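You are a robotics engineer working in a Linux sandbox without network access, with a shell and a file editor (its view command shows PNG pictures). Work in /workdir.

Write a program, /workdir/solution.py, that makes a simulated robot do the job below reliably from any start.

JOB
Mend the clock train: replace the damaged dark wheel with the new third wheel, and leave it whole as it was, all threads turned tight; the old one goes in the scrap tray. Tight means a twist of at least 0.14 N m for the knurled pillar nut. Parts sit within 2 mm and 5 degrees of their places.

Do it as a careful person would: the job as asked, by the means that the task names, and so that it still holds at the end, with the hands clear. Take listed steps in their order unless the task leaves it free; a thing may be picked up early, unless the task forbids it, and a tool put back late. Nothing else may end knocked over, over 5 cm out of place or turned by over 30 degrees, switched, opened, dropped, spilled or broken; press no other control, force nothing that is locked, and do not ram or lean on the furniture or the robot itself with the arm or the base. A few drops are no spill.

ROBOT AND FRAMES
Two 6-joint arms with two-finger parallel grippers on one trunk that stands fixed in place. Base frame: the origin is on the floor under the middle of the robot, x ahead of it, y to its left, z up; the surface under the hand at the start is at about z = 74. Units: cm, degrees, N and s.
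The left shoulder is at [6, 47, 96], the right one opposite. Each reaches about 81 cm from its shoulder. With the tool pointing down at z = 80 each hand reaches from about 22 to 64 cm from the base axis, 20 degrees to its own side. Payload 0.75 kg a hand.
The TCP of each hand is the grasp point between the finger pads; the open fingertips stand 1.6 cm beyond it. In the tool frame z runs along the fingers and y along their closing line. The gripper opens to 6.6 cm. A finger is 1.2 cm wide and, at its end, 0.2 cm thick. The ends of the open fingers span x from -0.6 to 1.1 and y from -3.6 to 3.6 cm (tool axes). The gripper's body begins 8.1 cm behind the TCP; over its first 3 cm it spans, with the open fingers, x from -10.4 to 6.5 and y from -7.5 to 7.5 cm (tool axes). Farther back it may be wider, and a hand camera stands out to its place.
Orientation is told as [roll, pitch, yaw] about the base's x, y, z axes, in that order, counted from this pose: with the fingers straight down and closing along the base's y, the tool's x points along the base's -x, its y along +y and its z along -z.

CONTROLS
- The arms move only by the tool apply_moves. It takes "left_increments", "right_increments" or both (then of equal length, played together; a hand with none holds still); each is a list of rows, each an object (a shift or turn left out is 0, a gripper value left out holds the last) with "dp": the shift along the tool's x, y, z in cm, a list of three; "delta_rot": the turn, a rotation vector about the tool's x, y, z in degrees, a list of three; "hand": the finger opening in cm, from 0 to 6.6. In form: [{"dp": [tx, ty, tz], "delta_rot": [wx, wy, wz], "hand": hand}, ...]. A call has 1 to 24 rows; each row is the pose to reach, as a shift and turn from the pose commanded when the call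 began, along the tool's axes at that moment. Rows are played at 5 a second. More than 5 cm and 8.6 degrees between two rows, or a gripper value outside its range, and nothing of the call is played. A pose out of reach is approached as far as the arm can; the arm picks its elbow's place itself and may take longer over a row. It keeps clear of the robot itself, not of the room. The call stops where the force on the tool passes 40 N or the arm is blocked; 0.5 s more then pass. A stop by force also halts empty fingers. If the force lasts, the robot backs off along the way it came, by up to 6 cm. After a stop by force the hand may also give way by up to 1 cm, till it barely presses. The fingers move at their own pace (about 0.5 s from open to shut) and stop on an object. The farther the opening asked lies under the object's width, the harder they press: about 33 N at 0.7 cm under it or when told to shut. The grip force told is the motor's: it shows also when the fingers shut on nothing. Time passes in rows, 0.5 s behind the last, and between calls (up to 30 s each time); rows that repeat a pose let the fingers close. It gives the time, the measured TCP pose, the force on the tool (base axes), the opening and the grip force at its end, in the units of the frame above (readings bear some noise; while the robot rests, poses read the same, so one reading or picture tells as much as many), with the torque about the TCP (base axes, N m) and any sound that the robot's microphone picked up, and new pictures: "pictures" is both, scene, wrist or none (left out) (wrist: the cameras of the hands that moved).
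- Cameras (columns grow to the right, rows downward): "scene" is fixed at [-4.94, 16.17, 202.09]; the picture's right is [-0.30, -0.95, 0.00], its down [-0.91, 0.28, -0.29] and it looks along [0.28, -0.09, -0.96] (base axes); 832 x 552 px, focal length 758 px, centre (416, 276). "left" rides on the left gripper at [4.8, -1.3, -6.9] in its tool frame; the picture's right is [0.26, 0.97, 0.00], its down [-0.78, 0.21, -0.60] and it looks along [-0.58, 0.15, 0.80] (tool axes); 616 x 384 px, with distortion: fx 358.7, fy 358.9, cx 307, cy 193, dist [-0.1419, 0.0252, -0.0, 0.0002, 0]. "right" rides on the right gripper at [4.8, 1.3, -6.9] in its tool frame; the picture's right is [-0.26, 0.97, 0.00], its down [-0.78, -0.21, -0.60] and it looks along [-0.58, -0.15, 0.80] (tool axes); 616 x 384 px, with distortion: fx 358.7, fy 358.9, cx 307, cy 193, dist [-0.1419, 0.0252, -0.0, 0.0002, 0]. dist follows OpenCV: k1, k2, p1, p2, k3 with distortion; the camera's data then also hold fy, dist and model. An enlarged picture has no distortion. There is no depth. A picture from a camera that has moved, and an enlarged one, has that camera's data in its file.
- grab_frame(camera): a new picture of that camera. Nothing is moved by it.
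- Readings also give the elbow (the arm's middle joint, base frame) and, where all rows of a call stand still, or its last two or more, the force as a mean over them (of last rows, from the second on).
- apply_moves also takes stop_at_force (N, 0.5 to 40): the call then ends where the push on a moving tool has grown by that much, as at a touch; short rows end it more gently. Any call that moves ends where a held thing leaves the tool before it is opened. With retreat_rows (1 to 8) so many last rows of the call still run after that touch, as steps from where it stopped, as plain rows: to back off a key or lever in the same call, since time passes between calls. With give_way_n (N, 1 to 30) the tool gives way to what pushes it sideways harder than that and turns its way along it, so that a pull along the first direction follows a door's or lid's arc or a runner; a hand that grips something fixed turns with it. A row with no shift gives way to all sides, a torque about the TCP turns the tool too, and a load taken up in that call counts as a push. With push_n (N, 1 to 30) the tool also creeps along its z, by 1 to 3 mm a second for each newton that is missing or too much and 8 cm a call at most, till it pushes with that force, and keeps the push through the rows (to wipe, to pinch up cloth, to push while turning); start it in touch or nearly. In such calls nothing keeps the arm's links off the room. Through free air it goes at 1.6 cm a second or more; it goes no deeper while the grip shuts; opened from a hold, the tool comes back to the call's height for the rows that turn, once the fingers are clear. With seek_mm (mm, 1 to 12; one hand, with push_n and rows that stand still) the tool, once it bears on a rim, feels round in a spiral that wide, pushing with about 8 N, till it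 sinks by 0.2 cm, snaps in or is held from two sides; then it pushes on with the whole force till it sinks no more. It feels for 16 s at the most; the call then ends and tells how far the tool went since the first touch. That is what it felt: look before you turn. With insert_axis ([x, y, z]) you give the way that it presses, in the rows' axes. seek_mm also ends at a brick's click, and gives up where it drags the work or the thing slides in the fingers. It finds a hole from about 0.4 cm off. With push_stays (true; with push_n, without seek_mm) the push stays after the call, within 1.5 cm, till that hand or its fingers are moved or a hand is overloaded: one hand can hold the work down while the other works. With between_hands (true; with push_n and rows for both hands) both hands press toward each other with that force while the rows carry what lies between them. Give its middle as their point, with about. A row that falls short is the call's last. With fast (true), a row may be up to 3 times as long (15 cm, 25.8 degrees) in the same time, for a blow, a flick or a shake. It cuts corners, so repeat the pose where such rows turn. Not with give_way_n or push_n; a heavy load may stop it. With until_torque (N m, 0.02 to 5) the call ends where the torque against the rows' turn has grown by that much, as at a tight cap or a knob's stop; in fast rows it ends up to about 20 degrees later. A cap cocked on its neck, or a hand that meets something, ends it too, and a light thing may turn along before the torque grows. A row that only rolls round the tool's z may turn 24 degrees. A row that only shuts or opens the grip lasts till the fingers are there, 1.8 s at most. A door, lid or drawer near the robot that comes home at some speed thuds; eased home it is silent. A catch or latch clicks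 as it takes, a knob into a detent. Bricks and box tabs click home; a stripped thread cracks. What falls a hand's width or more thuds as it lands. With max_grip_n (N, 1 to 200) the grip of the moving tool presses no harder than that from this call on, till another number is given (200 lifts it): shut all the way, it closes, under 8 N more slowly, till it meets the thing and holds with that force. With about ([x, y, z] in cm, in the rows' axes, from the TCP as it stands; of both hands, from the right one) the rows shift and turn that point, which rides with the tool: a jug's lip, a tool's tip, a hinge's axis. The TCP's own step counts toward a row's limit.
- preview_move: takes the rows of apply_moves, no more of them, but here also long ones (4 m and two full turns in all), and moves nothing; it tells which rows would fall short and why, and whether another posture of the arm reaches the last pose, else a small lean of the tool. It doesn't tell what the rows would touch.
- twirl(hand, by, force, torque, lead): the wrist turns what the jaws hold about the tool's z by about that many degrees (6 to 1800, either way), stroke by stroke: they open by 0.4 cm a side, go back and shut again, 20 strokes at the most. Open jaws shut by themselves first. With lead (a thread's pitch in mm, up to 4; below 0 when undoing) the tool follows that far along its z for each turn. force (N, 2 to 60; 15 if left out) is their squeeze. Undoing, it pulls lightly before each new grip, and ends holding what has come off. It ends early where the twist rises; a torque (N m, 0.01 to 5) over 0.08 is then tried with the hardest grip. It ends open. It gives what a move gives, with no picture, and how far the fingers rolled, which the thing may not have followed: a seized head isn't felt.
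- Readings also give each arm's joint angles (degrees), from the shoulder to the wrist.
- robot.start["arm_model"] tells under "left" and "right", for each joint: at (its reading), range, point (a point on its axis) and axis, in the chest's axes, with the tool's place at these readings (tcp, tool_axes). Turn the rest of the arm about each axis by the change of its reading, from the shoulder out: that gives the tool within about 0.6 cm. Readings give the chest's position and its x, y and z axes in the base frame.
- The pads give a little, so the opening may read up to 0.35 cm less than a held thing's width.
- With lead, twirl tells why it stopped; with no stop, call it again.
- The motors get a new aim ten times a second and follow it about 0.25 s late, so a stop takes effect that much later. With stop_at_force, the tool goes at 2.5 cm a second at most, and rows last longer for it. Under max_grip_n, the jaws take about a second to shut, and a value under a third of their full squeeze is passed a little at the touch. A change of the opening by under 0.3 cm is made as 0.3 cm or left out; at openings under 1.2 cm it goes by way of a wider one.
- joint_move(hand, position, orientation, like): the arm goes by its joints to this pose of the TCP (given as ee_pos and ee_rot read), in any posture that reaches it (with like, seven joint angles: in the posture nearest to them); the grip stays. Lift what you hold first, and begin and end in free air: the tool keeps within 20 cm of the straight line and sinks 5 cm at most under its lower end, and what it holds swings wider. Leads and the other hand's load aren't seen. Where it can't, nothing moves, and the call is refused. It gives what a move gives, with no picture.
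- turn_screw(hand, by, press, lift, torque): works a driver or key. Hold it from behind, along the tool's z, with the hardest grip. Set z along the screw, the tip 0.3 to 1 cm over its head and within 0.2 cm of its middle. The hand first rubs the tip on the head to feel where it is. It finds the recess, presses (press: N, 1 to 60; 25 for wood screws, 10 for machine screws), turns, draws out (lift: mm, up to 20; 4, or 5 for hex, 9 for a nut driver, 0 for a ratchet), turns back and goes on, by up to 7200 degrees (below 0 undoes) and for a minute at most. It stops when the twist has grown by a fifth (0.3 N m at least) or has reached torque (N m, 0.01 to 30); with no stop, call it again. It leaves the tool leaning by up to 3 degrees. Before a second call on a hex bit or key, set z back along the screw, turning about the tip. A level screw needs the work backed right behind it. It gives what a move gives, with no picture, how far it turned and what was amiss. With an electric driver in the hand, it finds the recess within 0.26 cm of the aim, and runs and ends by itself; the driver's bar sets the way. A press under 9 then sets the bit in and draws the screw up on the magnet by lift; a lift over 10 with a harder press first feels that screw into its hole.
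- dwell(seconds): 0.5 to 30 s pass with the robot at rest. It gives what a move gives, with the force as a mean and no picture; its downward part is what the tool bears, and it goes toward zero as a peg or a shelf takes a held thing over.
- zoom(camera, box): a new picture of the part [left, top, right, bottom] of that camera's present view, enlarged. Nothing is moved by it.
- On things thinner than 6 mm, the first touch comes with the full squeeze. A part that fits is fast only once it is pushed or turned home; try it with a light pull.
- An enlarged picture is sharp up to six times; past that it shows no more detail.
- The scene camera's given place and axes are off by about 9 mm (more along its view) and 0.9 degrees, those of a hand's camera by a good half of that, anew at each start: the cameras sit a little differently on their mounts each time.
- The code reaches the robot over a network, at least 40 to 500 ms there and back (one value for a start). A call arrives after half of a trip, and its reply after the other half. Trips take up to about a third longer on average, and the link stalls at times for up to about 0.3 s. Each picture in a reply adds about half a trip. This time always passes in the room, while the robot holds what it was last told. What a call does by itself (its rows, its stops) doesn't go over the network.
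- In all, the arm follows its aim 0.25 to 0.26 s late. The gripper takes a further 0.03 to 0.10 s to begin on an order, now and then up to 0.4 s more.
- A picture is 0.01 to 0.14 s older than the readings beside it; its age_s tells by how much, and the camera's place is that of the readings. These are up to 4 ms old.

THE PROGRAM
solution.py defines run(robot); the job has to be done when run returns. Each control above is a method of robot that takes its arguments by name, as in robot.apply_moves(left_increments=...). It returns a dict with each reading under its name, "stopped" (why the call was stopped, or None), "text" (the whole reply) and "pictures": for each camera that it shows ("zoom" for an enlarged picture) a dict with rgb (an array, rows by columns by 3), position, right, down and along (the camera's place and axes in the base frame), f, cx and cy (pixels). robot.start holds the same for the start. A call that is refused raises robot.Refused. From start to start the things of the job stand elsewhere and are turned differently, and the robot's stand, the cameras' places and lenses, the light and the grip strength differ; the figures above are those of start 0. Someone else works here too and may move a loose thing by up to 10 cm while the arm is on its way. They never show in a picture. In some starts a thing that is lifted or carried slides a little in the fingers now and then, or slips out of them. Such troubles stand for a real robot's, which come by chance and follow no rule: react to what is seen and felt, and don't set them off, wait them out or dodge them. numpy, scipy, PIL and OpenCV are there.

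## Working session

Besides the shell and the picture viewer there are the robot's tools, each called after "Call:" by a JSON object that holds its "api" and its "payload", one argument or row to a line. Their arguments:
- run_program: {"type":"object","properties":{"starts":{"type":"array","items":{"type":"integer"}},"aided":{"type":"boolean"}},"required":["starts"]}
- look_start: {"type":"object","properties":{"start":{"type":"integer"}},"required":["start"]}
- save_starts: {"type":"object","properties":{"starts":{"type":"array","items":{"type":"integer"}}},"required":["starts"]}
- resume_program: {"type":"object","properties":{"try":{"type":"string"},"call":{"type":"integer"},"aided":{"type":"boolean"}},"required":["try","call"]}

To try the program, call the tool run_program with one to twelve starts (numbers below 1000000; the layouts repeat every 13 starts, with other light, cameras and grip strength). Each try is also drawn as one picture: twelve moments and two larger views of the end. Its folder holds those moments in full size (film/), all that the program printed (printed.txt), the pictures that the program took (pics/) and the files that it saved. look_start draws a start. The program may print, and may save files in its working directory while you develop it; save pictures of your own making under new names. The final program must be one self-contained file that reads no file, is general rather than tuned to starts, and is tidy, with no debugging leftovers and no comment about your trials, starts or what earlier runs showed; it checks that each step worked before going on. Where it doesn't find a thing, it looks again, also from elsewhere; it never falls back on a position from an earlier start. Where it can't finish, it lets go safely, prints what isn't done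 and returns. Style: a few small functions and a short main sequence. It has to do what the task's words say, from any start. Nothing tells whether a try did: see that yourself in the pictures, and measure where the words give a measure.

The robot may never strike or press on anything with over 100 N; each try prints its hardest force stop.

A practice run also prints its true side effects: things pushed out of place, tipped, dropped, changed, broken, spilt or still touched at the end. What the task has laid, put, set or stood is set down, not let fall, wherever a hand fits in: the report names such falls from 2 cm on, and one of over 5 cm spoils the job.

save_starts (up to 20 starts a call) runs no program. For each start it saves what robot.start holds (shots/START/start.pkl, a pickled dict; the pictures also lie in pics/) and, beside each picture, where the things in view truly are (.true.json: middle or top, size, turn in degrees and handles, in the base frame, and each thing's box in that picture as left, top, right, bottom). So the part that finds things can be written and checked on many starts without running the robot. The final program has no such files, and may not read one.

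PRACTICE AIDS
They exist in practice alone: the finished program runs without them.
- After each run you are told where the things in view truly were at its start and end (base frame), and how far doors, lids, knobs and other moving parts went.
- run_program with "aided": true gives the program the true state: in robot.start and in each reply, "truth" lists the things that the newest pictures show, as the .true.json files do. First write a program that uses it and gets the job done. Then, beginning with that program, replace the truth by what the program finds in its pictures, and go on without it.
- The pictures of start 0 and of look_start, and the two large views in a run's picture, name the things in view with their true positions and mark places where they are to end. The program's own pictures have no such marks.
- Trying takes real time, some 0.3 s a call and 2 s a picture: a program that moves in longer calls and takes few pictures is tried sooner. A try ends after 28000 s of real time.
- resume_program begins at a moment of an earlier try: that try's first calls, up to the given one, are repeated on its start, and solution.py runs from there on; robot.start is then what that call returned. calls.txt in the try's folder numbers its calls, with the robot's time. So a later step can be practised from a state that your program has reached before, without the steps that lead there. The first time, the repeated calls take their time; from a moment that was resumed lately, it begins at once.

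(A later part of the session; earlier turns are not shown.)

View /tmp/s226.png

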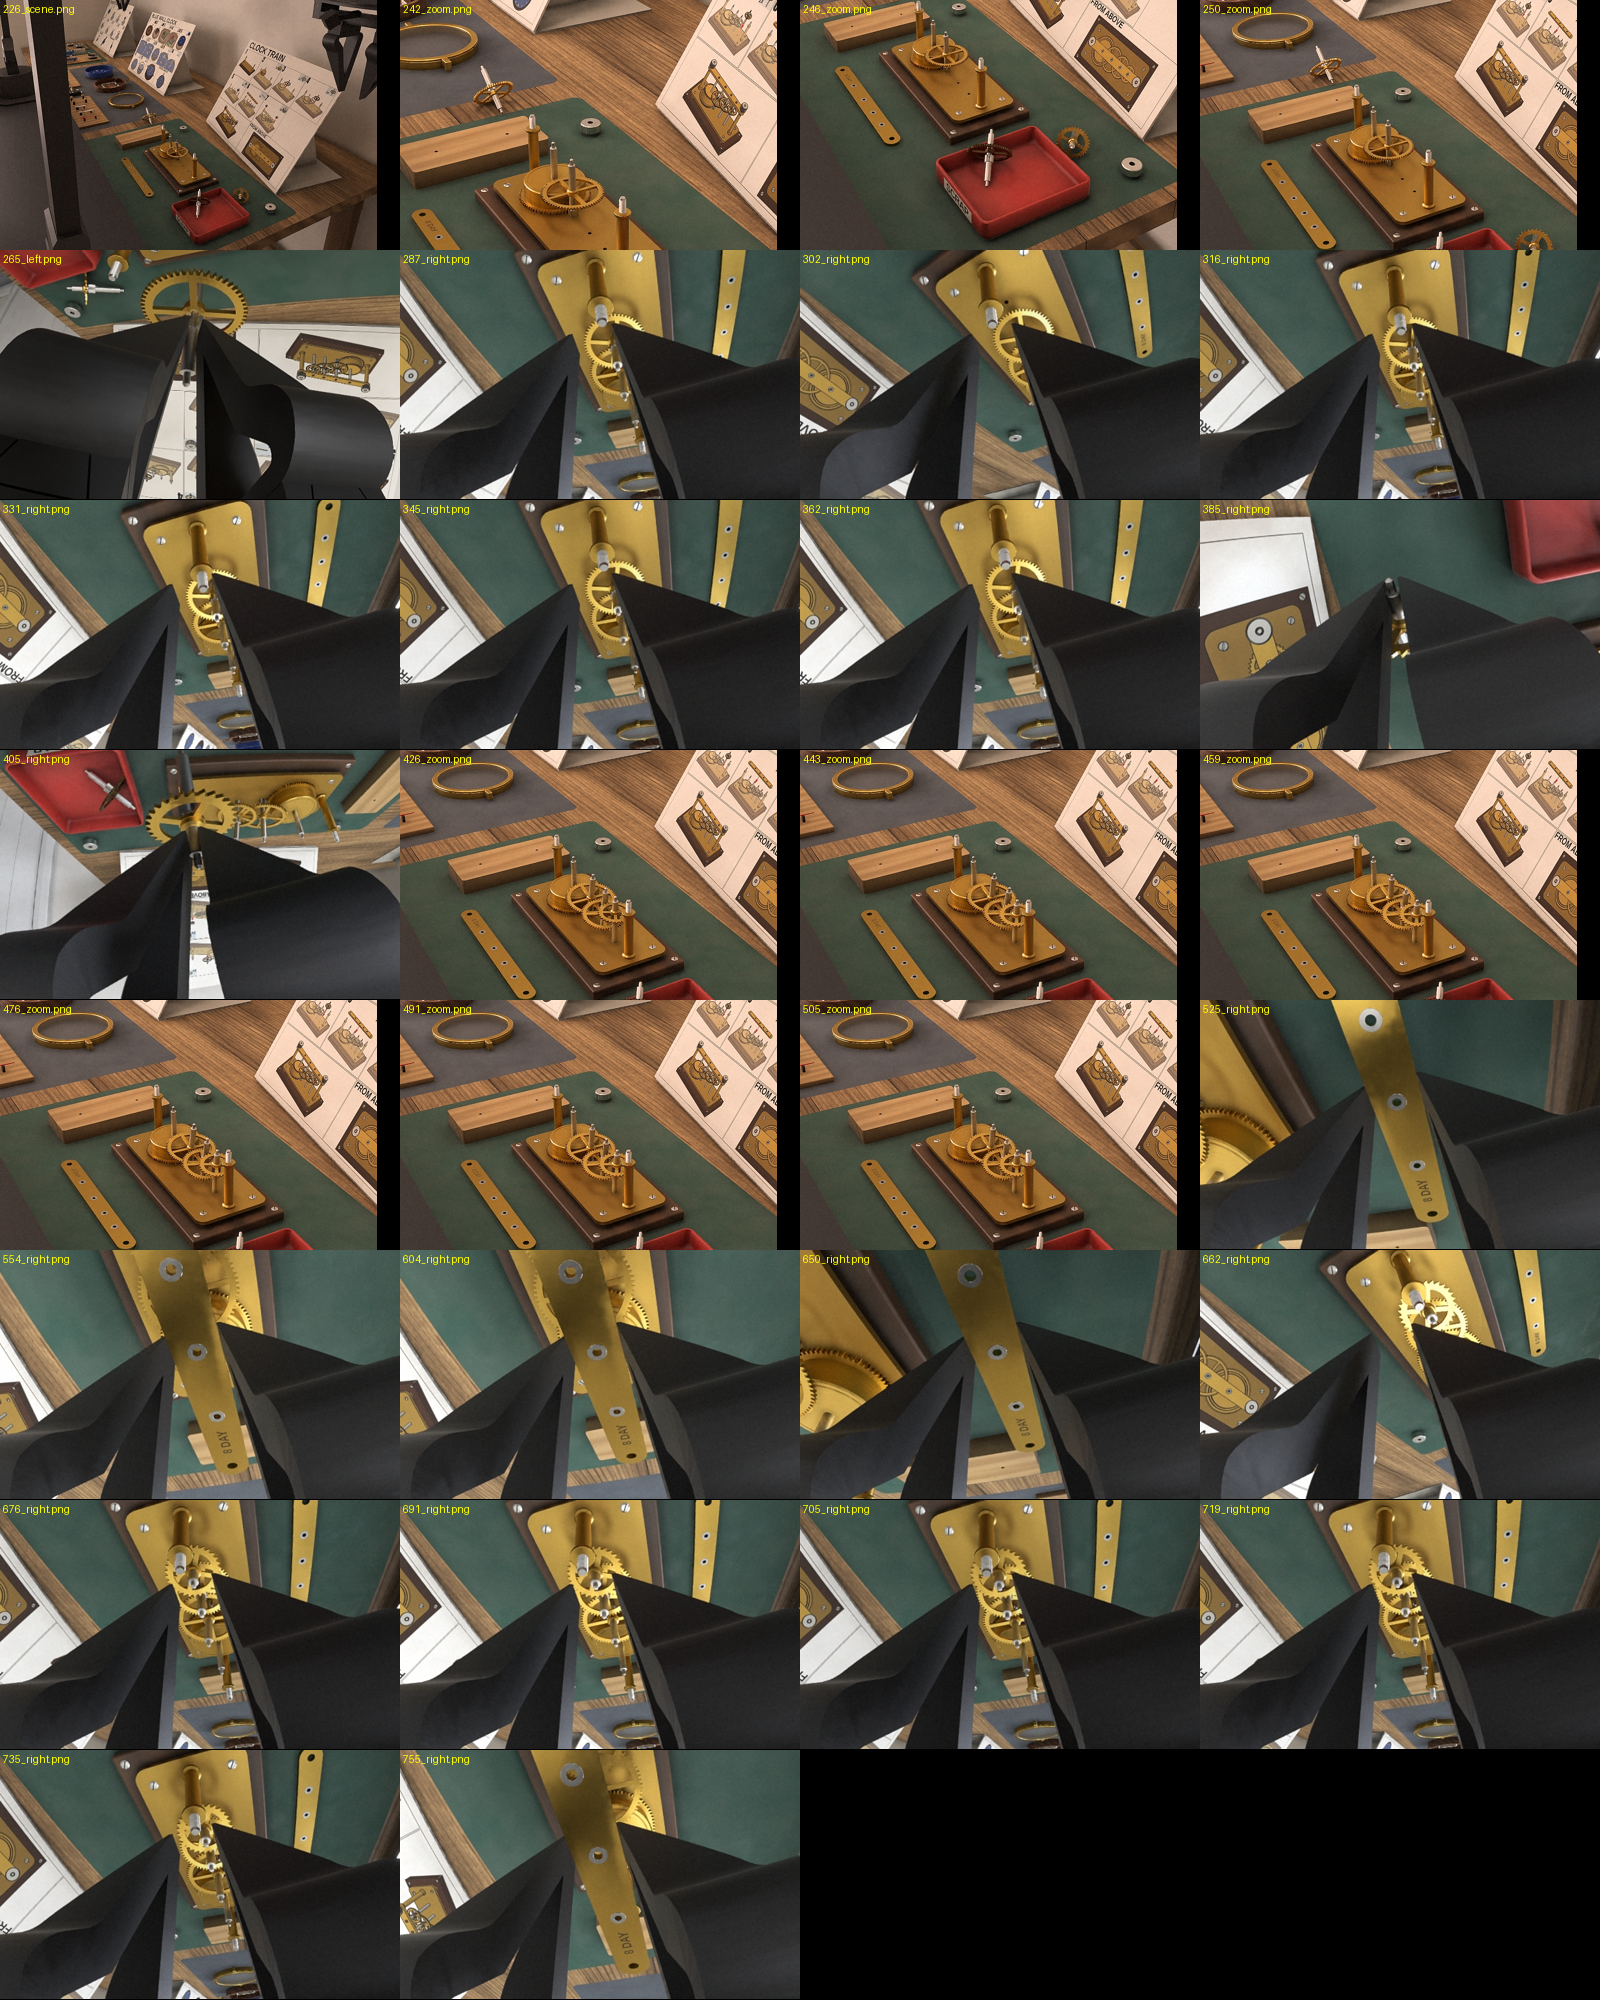

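```bash
cd /workdir && sed -n 1900,1983p solution.py; python3 - <<'EOF'
import glob, os
from PIL import Image, ImageDraw
d='/workdir/runs/069_start226/pics/'
fs = sorted(glob.glob(d+'*.png'), key=lambda f: int(os.path.basename(f).split('_')[0]))
print([os.path.basename(f)[:-4] for f in fs if 250<int(os.path.basename(f).split('_')[0])<430])
EOF
```

```text
# ---------------------------------------------------------------- fitting

PECKS = [(0, 0), (0, 0), (.12, 0), (-.12, 0), (0, .12), (0, -.12), (.22, .1), (-.22, -.1), (.22, -.1), (-.22, .1)]


def line_up(shop, hand, seat, across):
    """Brings the held part just over a seat, after a last look; gives the tool's pose with the part on it."""
    part = hand.part
    hand.line(shifted(seat, UP * (part.entry + .7)) @ inverse(hand.hold), speed=1.5)
    hand.gauge(shop.look(hand))
    goal = seat @ inverse(hand.hold)
    hand.settle(shifted(goal, UP * (part.entry + .45)), hand.hold[:3, 3], across, height=.2, twist=part.twist)
    return goal


def peck(shop, hand, seat):
    """Sinks the held part toward a seat; gives how high over the seat it comes to bear."""
    sink(hand, line_up(shop, hand, seat, .05), np.arange(hand.part.entry + .2, -.25, -.22), 4)
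    return (hand.pose @ hand.hold - seat)[2, 3]


def find_holes(shop, hand, seat):
    """Lowers the held wheel or bridge, here and there, till it goes in; tells whether it did.

    The camera tells little of how far off the part is. The first touch beside the hole makes up for that.
    """
    part = hand.part
    ways = np.array([heading(yaw_of(hand.pose) + quarter) for quarter in (0, 90)])
    for count, offset in enumerate(PECKS):
        rise = peck(shop, hand, shifted(seat, offset @ ways))
        if rise < .3:
            return True
        if count == 0 and abs(rise - part.entry) < .35:
            sight_line = hand.pose[:3, :3] @ (hand.hold - hand.mount)[:3, 3]
            seat = shifted(seat, sight_line * (rise - part.entry) / sight_line[2])
        hand.line(shifted(hand.pose, UP * (part.entry + .5 - rise)), speed=.5, free=False)
    return False


def find_stud(shop, hand, seat):
    """Feels the held nut onto its stud; tells whether it seems to sit there. The arm yields outward as it presses."""
    nut, inward = hand.part, unit((hand.chain.shoulder - seat[:3, 3]) * [1, 1, 0])
    goal = line_up(shop, hand, shifted(seat, .15 * inward), .08)
    hand.line(shifted(goal, UP * (nut.entry + .1)), speed=.3, free=False)
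    hand.play([hand.aim] * 2, push_n=5, seek_mm=4, insert_axis=(-hand.reading[2, :3]).tolist())
    miss = (hand.pose @ hand.hold - seat)[:3, 3]
    return np.linalg.norm(miss[:2]) < .55 and -.35 < miss[2] < nut.entry


def insert(shop, hand):
    """Lowers the held part till it is in its hole or on its studs, and keeps hold of it; tells whether it went in."""
    part = hand.part
    goal = next(seat_poses(shop.relief(part, NO_MARGIN), hand, part, hand.hold), (None, None))[1]
    if goal is None:
        return False
    seat, aside = goal @ hand.hold, part.sidestep * shop.movement.pose[:3, 0]
    shop.come_over(hand, part, shifted(goal, aside + UP * part.lift))
    hand.gauge(shop.look(hand))
    hand.line(shifted(seat, aside + UP * (part.entry + 1.2)) @ inverse(hand.hold), speed=1.5)
    if (find_stud if isinstance(part, Nut) else find_holes)(shop, hand, seat):
        return True
    shop.lift(hand, part.lift - (hand.pose @ hand.hold - seat)[2, 3])
    return False


def put_in(shop, hand, part):
    """Brings the held part onto its seat, a nut by turning it down tight; tells whether that worked."""
    if isinstance(part, Nut):
        return any(insert(shop, hand) and screw_on(shop, hand, part) for _ in range(2))
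    return insert(shop, hand)


def fit(shop, part):
    """Fetches a loose part and puts it in its place; if it does not go in, lays it down again."""
    hand = fetch(shop, part)
    if not part.flipped and put_in(shop, hand, part):
        let_go(shop, hand, part, part.seat, part.opening)
        part.fitted = True
    else:
        lay(shop, hand, fitting_holds(shop, part))


# ---------------------------------------------------------------- threads

['252_left', '259_left', '262_left', '265_left', '268_left', '284_scene', '285_zoom', '287_right', '289_right', '299_scene', '300_zoom', '302_right', '304_right', '313_scene', '314_zoom', '316_right', '318_right', '328_scene', '329_zoom', '331_right', '333_right', '342_scene', '343_zoom', '345_right', '347_right', '359_scene', '360_zoom', '362_right', '364_right', '374_right', '383_right', '385_right', '392_right', '395_right', '402_right', '405_right', '407_right', '410_right', '425_scene', '426_zoom', '428_right']
```

```bash
cd /workdir && python3 - <<'EOF'
import glob, os
from PIL import Image, ImageDraw
d='/workdir/runs/069_start226/pics/'
names=['285_zoom','300_zoom','314_zoom','360_zoom','426_zoom','505_zoom']
im=Image.new('RGB',(1500,1000))
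for i,n in enumerate(names):
    t=Image.open(d+n+'.png').convert('RGB'); W,H=t.size
    t=t.crop((int(W*.33),int(H*.3),int(W*.33+H*.55),int(H*.85))).resize((500,500),Image.LANCZOS)
    ImageDraw.Draw(t).text((3,3),n,fill=(255,255,0)); im.paste(t,(i%3*500,i//3*500))
im.save('/tmp/z226.png'); print(W,H)
EOF
```

```text
832 552
```

View /tmp/z226.png

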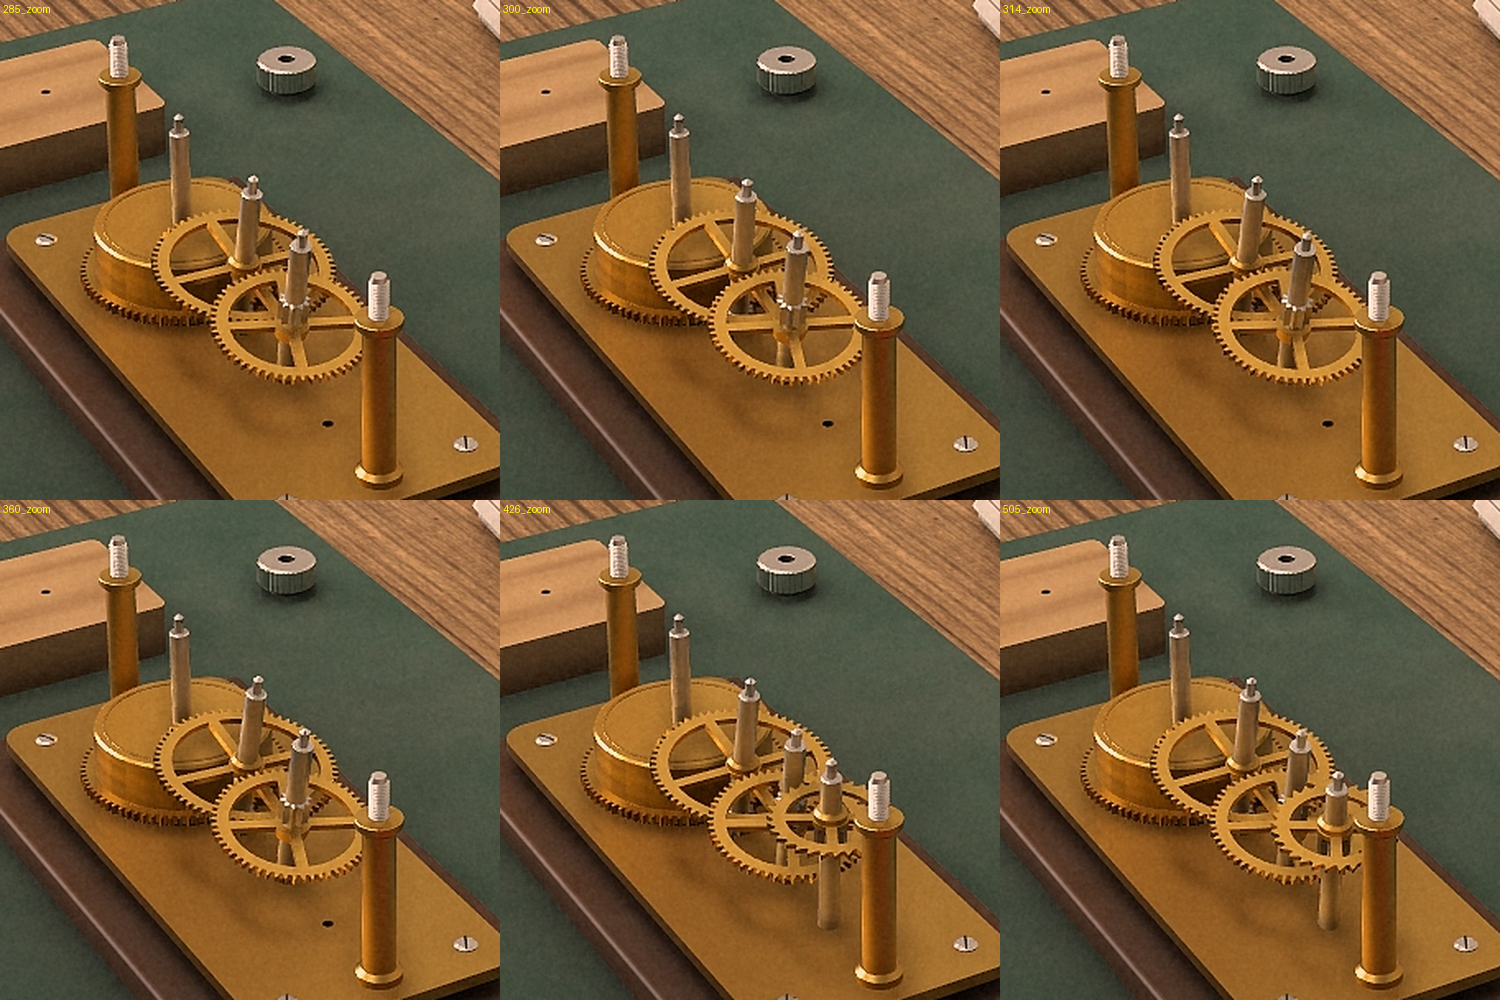

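```bash
cd /workdir && python3 - <<'EOF'
import glob, os
from PIL import Image, ImageDraw
d='/workdir/runs/069_start226/pics/'
names=['252_left','259_left','262_left','265_left']
im=Image.new('RGB',(1232+500,768))
for i,n in enumerate(names):
    t=Image.open(d+n+'.png').convert('RGB')
    ImageDraw.Draw(t).text((3,3),n,fill=(255,255,0)); im.paste(t,(i%2*616,i//2*384))
t=Image.open(d+'242_zoom.png').convert('RGB').crop((120,120,320,280)).resize((500,400),Image.LANCZOS); im.paste(t,(1232,0))
im.save('/tmp/z226.png')
fs = sorted(glob.glob(d+'*.png'), key=lambda f: int(os.path.basename(f).split('_')[0]))
print([os.path.basename(f)[:-4] for f in fs if int(os.path.basename(f).split('_')[0])<30 or 215<int(os.path.basename(f).split('_')[0])<255])
EOF
sed -n 196,553p solution.py
```

```text
['000_scene', '000_left', '000_right', '003_scene', '004_scene', '005_zoom', '006_scene', '007_zoom', '008_scene', '010_left', '014_right', '018_scene', '019_zoom', '023_left', '216_zoom', '218_left', '220_left', '222_left', '224_left', '226_scene', '227_zoom', '229_left', '241_scene', '242_zoom', '243_zoom', '244_zoom', '245_zoom', '246_zoom', '247_scene', '248_zoom', '249_scene', '250_zoom', '252_left']
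def sample(image, pixels):
    """The image's values at an array of pixel places; 0 outside it."""
    flat = pixels.reshape(-1, 2).astype(np.float32)
    grid = np.resize(flat, (len(flat) // 1000 + 1, 1000, 2))
    values = cv2.remap(image, grid, None, cv2.INTER_LINEAR)
    return values.reshape(-1, *image.shape[2:])[:len(flat)].reshape(pixels.shape[:-1] + image.shape[2:])


def likeness(rgb, material):
    """How much each colour looks like the material, from 0 to 1. A material may also be a colour's three numbers."""
    if material.startswith('no '):
        return 1 - likeness(rgb, material[3:])
    if material[0].isdigit():
        return ramp(np.linalg.norm(np.log((rgb + 20) / (np.array(material.split(), float) + 20)), axis=-1), .5, .12)
    red, green, blue = np.moveaxis(np.log(rgb + 4), -1, 0)
    warm, yellow, light = red - green - .03, green - blue - .04, rgb.max(-1)
    tint = np.hypot(warm, yellow)
    if material == 'mat':
        return ramp(warm, -.06, -.16)
    if material == 'wood':
        return ramp(warm, -.1, .05)
    if material == 'red':
        return ramp(warm, .45, .65) * ramp(yellow, .45, .3)
    if material == 'brass':
        glare = ramp(light, 195, 225) * ramp(warm, .17, .1) * ramp(yellow, .13, .22)
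        return np.maximum(ramp(yellow, .36, .55) * ramp(light, 35, 60), glare)
    if material == 'bright':
        return np.maximum(likeness(rgb, 'brass'), ramp(rgb[..., :2].min(-1), 200, 230))
    if material == 'dark':
        return ramp(warm, -.02, .08) * ramp(warm, .65, .45) * ramp(light, 150, 110)
    if material == 'paper':
        return ramp(tint, .3, .16) * ramp(light, 120, 150)
    if material == 'steel':
        return ramp(tint, .3, .16) * ramp(warm, -.17, -.09) * ramp(light, 55, 95)
    if material == 'arbor':
        return ramp(warm, -.19, -.09) * ramp(warm, .6, .4) * ramp(yellow, .26, .14) * ramp(light, 40, 60)
    return ramp(tint, .22, .12) * ramp(light, 125, 85)


class Shape:
    """Convex solids, each a material and its corners. A solid hides those before it in the list.

    One with the material None only hides.
    """

    def __init__(self, solids):
        self.solids = solids
        self.points = np.vstack([corners for _, corners in solids])
        self.ends = np.cumsum([0] + [len(corners) for _, corners in solids])

    def __add__(self, other):
        return Shape(self.solids + other.solids)

    def moved(self, pose):
        return Shape([(material, carry(pose, corners)) for material, corners in self.solids])


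def paint(mask, pixels, margin, value):
    hull = cv2.convexHull(pixels.clip(-5000, 5000).round().astype(np.int32))
    cv2.fillConvexPoly(mask, hull, value)
    if margin:
        cv2.polylines(mask, [hull], True, value, 2 * margin)


class Outline:
    """Probes along the visible outline of a shape whose corners appear at the given pixels."""

    def __init__(self, valid, shape, pixels, spacing=4):
        free = valid.copy()
        rows, self.materials = [np.zeros((0, 4))], [material for material, _ in shape.solids]
        for index in reversed(range(len(shape.solids))):
            own = pixels[shape.ends[index]:shape.ends[index + 1]]
            if self.materials[index]:
                rows.append(self.probes(own, shape.ends[index], index, free, spacing))
            paint(free, own, int(spacing > 3) * 2, 0)
        rows = np.vstack(rows)
        self.first, self.second, self.solid = rows[:, :3].astype(int).T
        self.share = rows[:, 3:]
        along = pixels[self.second] - pixels[self.first]
        self.along = along / np.linalg.norm(along, axis=1, keepdims=True)
        self.normal = self.along[:, ::-1] * [1, -1]

    @staticmethod
    def probes(own, offset, index, free, spacing):
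        first = cv2.convexHull(own.astype(np.float32), returnPoints=False)[:, 0]
        second = np.roll(first, -1)
        run = np.r_[0, np.cumsum(np.linalg.norm(own[second] - own[first], axis=1))]
        steps = np.linspace(0, run[-1], int(np.clip(run[-1] / spacing, 16, 1500)), endpoint=False)
        side = np.searchsorted(run, steps, 'right').clip(1, len(first)) - 1
        share = (steps - run[side]) / np.maximum(np.diff(run)[side], 1e-9)
        at = own[first[side]] + share[:, None] * (own[second[side]] - own[first[side]])
        rows = np.c_[first[side] + offset, second[side] + offset, np.full(len(side), index), share]
        return rows[sample(free, at) > 0]

    def at(self, pixels):
        return pixels[self.first] * (1 - self.share) + pixels[self.second] * self.share

    def likeness(self, colours):
        """For colours in rows, one row a probe: their likeness to that probe's material."""
        result = np.zeros(colours.shape[:-1])
        for index in np.unique(self.solid):
            result[self.solid == index] = likeness(colours[self.solid == index], self.materials[index])
        return result


def find_edges(view, outline, pixels, reach):
    """For each probe, the best edge within reach along its normal, and how sure it is.

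    Colours are averaged along the edge in favour of the material, so that a row of teeth reads as its tips.
    """
    at = outline.at(pixels)
    steps = np.arange(-reach - 3, reach + 4)
    line = at[:, None] + steps[:, None] * outline.normal[:, None]
    strip = sample(view.rgb, line[:, :, None] + np.arange(-4.5, 5, 1.5)[:, None] * outline.along[:, None, None])
    weights = (outline.likeness(strip) ** 2 + .03) * [.2, .3, .6, 1, .6, .3, .2]
    colours = np.sum(strip * weights[..., None], 2) / weights.sum(2)[..., None]
    like = outline.likeness(colours)
    slope = np.linalg.norm(colours[:, 2:] - colours[:, :-2], axis=2) / (colours[:, 1:-1].max(2) + 60)
    inner, outer = np.maximum(like[:, :-6], like[:, 1:-5]), np.minimum(like[:, 6:], like[:, 5:-1])
    peak = (slope[:, 2:-2] >= slope[:, 1:-3]) & (slope[:, 2:-2] >= slope[:, 3:-1])
    score = np.minimum(slope[:, 2:-2], .4) * peak * (inner - outer).clip(0) * sample(view.valid, line[:, 6:])
    best = np.argmax(score * (1 - .5 * (steps[3:-3] / reach) ** 2), 1)
    row = np.arange(len(at))
    before, here, after = (slope[row, best + k] for k in (1, 2, 3))
    fine = ((before - after) / np.minimum(2 * (before + after - 2 * here), -1e-6)).clip(-.5, .5)
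    return at + (best - reach + fine)[:, None] * outline.normal, ramp(score[row, best], .01, .08)


class Fit:
    """Fits parameters to outlines. Each term is (view, shape, its corners in the camera's frame by parameters).

    spread is how far each parameter may lie from 0. After the fit, support is the share of the outline
    that lies on edges, count their number and doubt the parameters' covariance.
    """

    def __init__(self, terms, spread, start=None, reaches=(10, 6, 3, 3)):
        self.terms, self.spread = terms, np.asarray(spread, float)
        self.x = np.zeros(len(spread)) if start is None else np.array(start, float)
        for reach in reaches:
            self.matches = [self.match(term, reach) for term in terms]
            self.solve(max(.7, reach / 5))
        sure = np.concatenate([sure for _, _, sure in self.matches])
        self.count = float(np.sum(sure * (np.abs(self.misses(self.x)) < 1.5)))
        self.support = self.count / max(len(sure), 1)
        self.merit = self.count * self.support

    def match(self, term, reach):
        view, shape, corners = term
        pixels = view.pixels(corners(self.x))
        outline = Outline(cv2.erode(view.valid, np.ones((5, 5), np.uint8), borderValue=0), shape, pixels)
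        return (outline, *find_edges(view, outline, pixels, reach))

    def misses(self, x):
        return np.concatenate([np.sum((outline.at(view.pixels(corners(x))) - edges) * outline.normal, 1)
                               for (view, _, corners), (outline, edges, _) in zip(self.terms, self.matches)])

    def solve(self, tolerance):
        sure = np.concatenate([sure for _, _, sure in self.matches])
        prior, misses = np.diag(self.spread ** -2), self.misses(self.x)
        slopes = np.array([(self.misses(self.x + step) - misses) / 1e-4 for step in np.eye(len(self.x)) * 1e-4]).T
        for _ in range(6):
            weighted = slopes.T * (.15 * sure / (1 + (misses / tolerance) ** 2) / tolerance ** 2)
            self.doubt = np.linalg.inv(weighted @ slopes + prior)
            self.x = self.x - self.doubt @ (weighted @ misses + prior @ self.x)
            misses = self.misses(self.x)


def best_slide(view, shape, pixels, reach, step):
    """The slide across the picture that lays a shape's outline best on its materials' borders, and its score."""
    outline = Outline(np.ones_like(view.valid), shape, pixels, spacing=2 * step)
    span = int(reach / step)
    score = np.zeros((2 * span + 1, 2 * span + 1), np.float32)
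    ways = np.round(bearing(outline.normal.T) / 45).astype(int) % 8
    for (x, y), way, solid in zip((outline.at(pixels) / step).round().astype(int) - span, ways, outline.solid):
        contrast = view.contrast(outline.materials[solid], step)[way]
        patch = contrast[max(y, 0):y + 2 * span + 1, max(x, 0):x + 2 * span + 1]
        score[max(-y, 0):, max(-x, 0):][:len(patch), :patch.shape[1]] += patch
    score = cv2.GaussianBlur(score, (3, 3), .7) / (len(ways) + 10)
    return (np.array(np.unravel_index(score.argmax(), score.shape)[::-1]) - span) * step, score.max()


def as_seen(shape_from, pose, eye):
    """A thing's shape as it looks from a point. shape_from takes that point and the way up, in the thing's frame."""
    return shape_from(carry(inverse(pose), eye), pose[2, :3])


def slide_along_table(view, shape_from, pose, reach):
    """Slides a thing by up to reach cm to where the view shows it best: its score, and its pose there."""
    shape = as_seen(shape_from, pose, view.pose[:3, 3]).moved(pose)
    middle = shape.points.mean(0)
    scale = view.f / max(carry(inverse(view.pose), middle)[2], 5)
    slide, score = best_slide(view, shape, view.project(shape.points), reach * scale, int(.17 * scale + .5) or 1)
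    ray = view.ray(view.project(middle) + slide)
    return score, shifted(pose, view.pose[:3, 3] + ray * (middle[2] - view.pose[2, 3]) / ray[2] - middle)


def refine(view, shape_from, pose, pivot, spread, reaches=(8, 5, 3, 3)):
    """Fits a thing's pose, which may change by spread along and about the axes of the pose pivot."""
    shape = as_seen(shape_from, pose, view.pose[:3, 3])
    before, after = inverse(view.pose) @ pivot, inverse(pivot) @ pose
    points = carry(after, shape.points)
    fit = Fit([(view, shape, lambda x: carry(before @ nudged(np.eye(4), x), points))], spread, reaches=reaches)
    fit.pose = pivot @ nudged(np.eye(4), fit.x) @ after
    return fit


def between_pads(view, shape_from, pose, tool, tilts):
    """The pose of a held thing, which may have slid and tilted between the pads, or None.

    With brass behind it, little of its outline shows, and that only tells of a large slide.
    """
    pads = tool @ frame(position=FINGERTIP - UP * .4)
    starts = [shifted(swung(pose, pads[:3, 3], pads[:3, 1] * tilt), pads[:3, 0] * slide)
              for tilt in tilts for slide in (0, -.5, .5)]
    fits = [refine(view, shape_from, start, pads, [.3, .05, .3, 1.2, 8, 1.2], (14, 9, 5, 3, 3)) for start in starts]
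    fit = max(fits, key=lambda each: each.merit)
    telling = fit.support > .5 or np.linalg.norm((fit.pose - pose)[:3, 3]) > .5
    return fit.pose if fit.merit > 15 and telling else None


def candidates(view, shape_from, guesses, reach):
    """The guessed poses, each slid to its best place, the likeliest first."""
    slid = [slide_along_table(view, shape_from, pose, reach) for pose in guesses]
    return [pose for _, pose in sorted(slid, key=lambda each: -each[0])]


def locate(view, shape_from, guesses, reach, spread):
    """The best fit of a thing within reach of a guessed pose. The guesses are listed rest by rest, the usual first."""
    middle = shape_from(UP * 50, UP).points.mean(0)
    fits = [(refine(view, shape_from, pose, frame(position=carry(pose, middle)), spread, (12, 8, 5, 3, 3)), rank)
            for rank, poses in enumerate(guesses)
            for pose in candidates(view, shape_from, poses, reach)[:2 if rank else 4]]
    return max(fits, key=lambda each: each[0].merit * (.75 if each[1] else 1))[0]


# ---------------------------------------------------------------- what the things look like
# The movement's frame: x along the train from the barrel to the escape wheel, z up from the table top.
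# A loose part's frame has its origin in the middle of its underside (a wheel's: at its lower pivot's end).

TABLE = 74.0
PLATE_TOP, WHEEL_SEAT, BRIDGE_SEAT, NUT_SEAT, STUD_TOP = 2.2, 1.6, 7.6, 8.0, 8.95
PILLARS = (-8.7, 8.7)
ARBORS = {'barrel': -4.2, 'centre': -.476, 'third': 2.747, 'escape': 5.58}
DISCS = {'barrel': (3.1, .7, 2.5), 'centre': (2.6, 2.8, 3.05), 'third': (2.2, 3.5, 3.75), 'escape': (1.65, 4.2, 4.45)}
TEETH, OPENINGS = .24, {'centre': 2.3, 'third': 1.93, 'escape': 1.42}
CORNERS = [(a, b) for a in (-1, 1) for b in (-1, 1)]
FINGERTIP, FULL_GAP = np.array([.25, 0, 1.6]), 6.6


def circle(radius, z, x=0., y=0., sides=24):
    around = np.linspace(0, 2 * np.pi, sides, endpoint=False)
    return np.c_[x + radius * np.cos(around), y + radius * np.sin(around), np.full(sides, z)]


def cylinder(radius, low, high, x=0., y=0., sides=24):
    return np.vstack([circle(radius, z, x, y, sides) for z in (low, high)])


def slab(half_x, half_y, rounding, low, high):
    return np.vstack([cylinder(rounding, low, high, a * (half_x - rounding), b * (half_y - rounding))
                      for a, b in CORNERS])


def lattice(low, high, spacing=1.3):
    """Points that fill a box."""
    axes = [np.linspace(a, b, int(np.ceil((b - a) / spacing)) + 1) for a, b in zip(low, high)]
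    return np.stack(np.meshgrid(*axes), -1).reshape(-1, 3)


GRIPPER_BODY = np.vstack([
    lattice((-3.5, -7.5, -12), (3.5, 7.5, -8), 2), lattice((-10.4, -2.6, -14), (-4, 2.6, -9.7), 2),
    lattice((3.5, -2.8, -8.5), (6.5, 2.8, -6)), lattice((-4, -4, -24), (6, 4, -14), 4)])


@functools.cache
def finger_points(gap):
    """Points on both fingers, in the tool's frame."""
    points = []
    for z in np.r_[1.6:-2:-.4, -2:-8:-1]:
        low, high, thick = (np.interp(z, [-4.5, -1.4, 1.6], values)
                            for values in ([-2.3, -1.07, -.25], [2.2, 1.42, .75], [3, 1.33, .15]))
        points += [(x, side * (gap / 2 + y), z) for x in np.linspace(low, high, 5)
                   for y in (0, thick / 2, thick) for side in (-1, 1)]
    return np.array(points)


def fingers_shape(gap):
    """The last 3 cm of both fingers, in the tool's frame; what lies behind only hides."""
    solids = []
    for side in (-1, 1):
        tip = [(x, y, 1.6) for x in (-.25, .75) for y in (0, .15)]
        rear = [(-1.07, .17, -1.4), (1.3, .17, -1.4), (-1.07, 1.33, -1.4), (1.42, 1.33, -1.4)]
        root = [(x, y, z) for x in (-1.3, 1.6) for y in (0, 1.7) for z in (-1.1, -2.5)]
        root += [(x, y, -4.5) for x in (-2.3, 2.2) for y in (0, 3)]
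        for material, corners in (('black', tip + rear), (None, root)):
            solids.append((material, (np.array(corners) + [0, gap / 2, 0]) * [1, side, 1]))
    return Shape(solids)


def jewels_shape(*_):
    return Shape([('steel', circle(.38, .4, x)) for x in ARBORS.values()])


def bridge_shape():
    return Shape([('bright', slab(9.7, 1, .99, 0, .4))]) + jewels_shape()


def nut_shape(eye, up):
    """Only what faces up counts, since the rest mirrors the table."""
    collar, knurl = cylinder(.65, 0, .3), cylinder(1.08, .3, 1.4, sides=48)
    if abs(up[2]) > .5:
        face, inner, hole = (1.4, 1.2, 1.4) if up[2] > 0 else (.3, .5, 0)
        top = [('steel', np.vstack([circle(1.02, face, sides=48), circle(1.05, inner, sides=48)]))]
        body = [(None, collar)] + top if up[2] > 0 else top + [(None, collar)]
        return Shape(body + [('no steel', circle(.325, hole))])
    face = circle(1.05, 1.4 if eye[2] > .85 else .3, sides=48)
    return Shape([('steel', knurl), ('no steel', face), (None, face[face[:, :2] @ eye[:2] < 0] * [1.1, 1.1, 1])])


def wheel_shape(name, material, eye):
    """A wheel as seen from a point: the nearer solids come last."""
    radius, low, high = DISCS[name]
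    lower = [('arbor', cylinder(.15, 0, .6)), ('arbor', cylinder(.3, .6, low - .9)),
             ('arbor', cylinder(.47, low - .9, low - .2))]
    upper = [(None, cylinder(.5, high, high + .25)), ('arbor', cylinder(.3, high + .25, 6)),
             ('arbor', cylinder(.15, 6, 6.4))]
    disc, toward = [(material, cylinder(radius + TEETH, low, high, sides=48))], unit(eye - UP * low)
    if abs(toward[2]) > .35:
        opening = circle(OPENINGS[name], low, sides=48)
        opening[opening[:, :2] @ toward[:2] * toward[2] > 0, 2] = high
        disc.append(('no ' + material, opening))
    return Shape(lower + disc + upper if toward[2] > 0 else upper[::-1] + disc + lower[::-1])


def movement_shape(fitted):
    """The movement with those of its wheels, its bridge and its nuts (named by their x) that are fitted."""
    solids = [('wood', slab(11.2, 5.48, .15, 0, 1))]
    solids += [('steel', circle(.36, 1.15, a * 10.4, b * 4.7)) for a, b in CORNERS]
    solids += [('brass', slab(10, 4.2, 1, 1.8, PLATE_TOP))]
    solids += [('steel', circle(.36, PLATE_TOP, a * 8.6, b * 3)) for a, b in CORNERS]
    wheels = [name for name in ARBORS if name in fitted | {'barrel'}]
    solids += [('no brass', circle(.17, PLATE_TOP, ARBORS[name])) for name in ARBORS if name not in wheels]
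    for name in wheels:
        radius, low, high = DISCS[name]
        solids += [(None, cylinder(radius + TEETH, WHEEL_SEAT + low, WHEEL_SEAT + high, ARBORS[name])),
                   (None, cylinder(.35, PLATE_TOP, 8.2, ARBORS[name]))]
    solids += [(None, cylinder(.7, PLATE_TOP, BRIDGE_SEAT, x)) for x in PILLARS]
    if 'bridge' in fitted:
        solids += bridge_shape().moved(frame(position=UP * BRIDGE_SEAT)).solids
    for x in PILLARS:
        stud = np.vstack([cylinder(.3, NUT_SEAT, STUD_TOP - .1, x), circle(.22, STUD_TOP, x)])
        solids += [(None, cylinder(1.15, NUT_SEAT, 9.4, x)) if x in fitted else ('steel', stud)]
    return Shape(solids)

# ---------------------------------------------------------------- the arms

MOVING_JOINTS = [0, 1, 3, 4, 5, 6]
TRUNK_FRONT, TRUNK_TOP, LINK_RADIUS = 18.8, 86., 6.5
```

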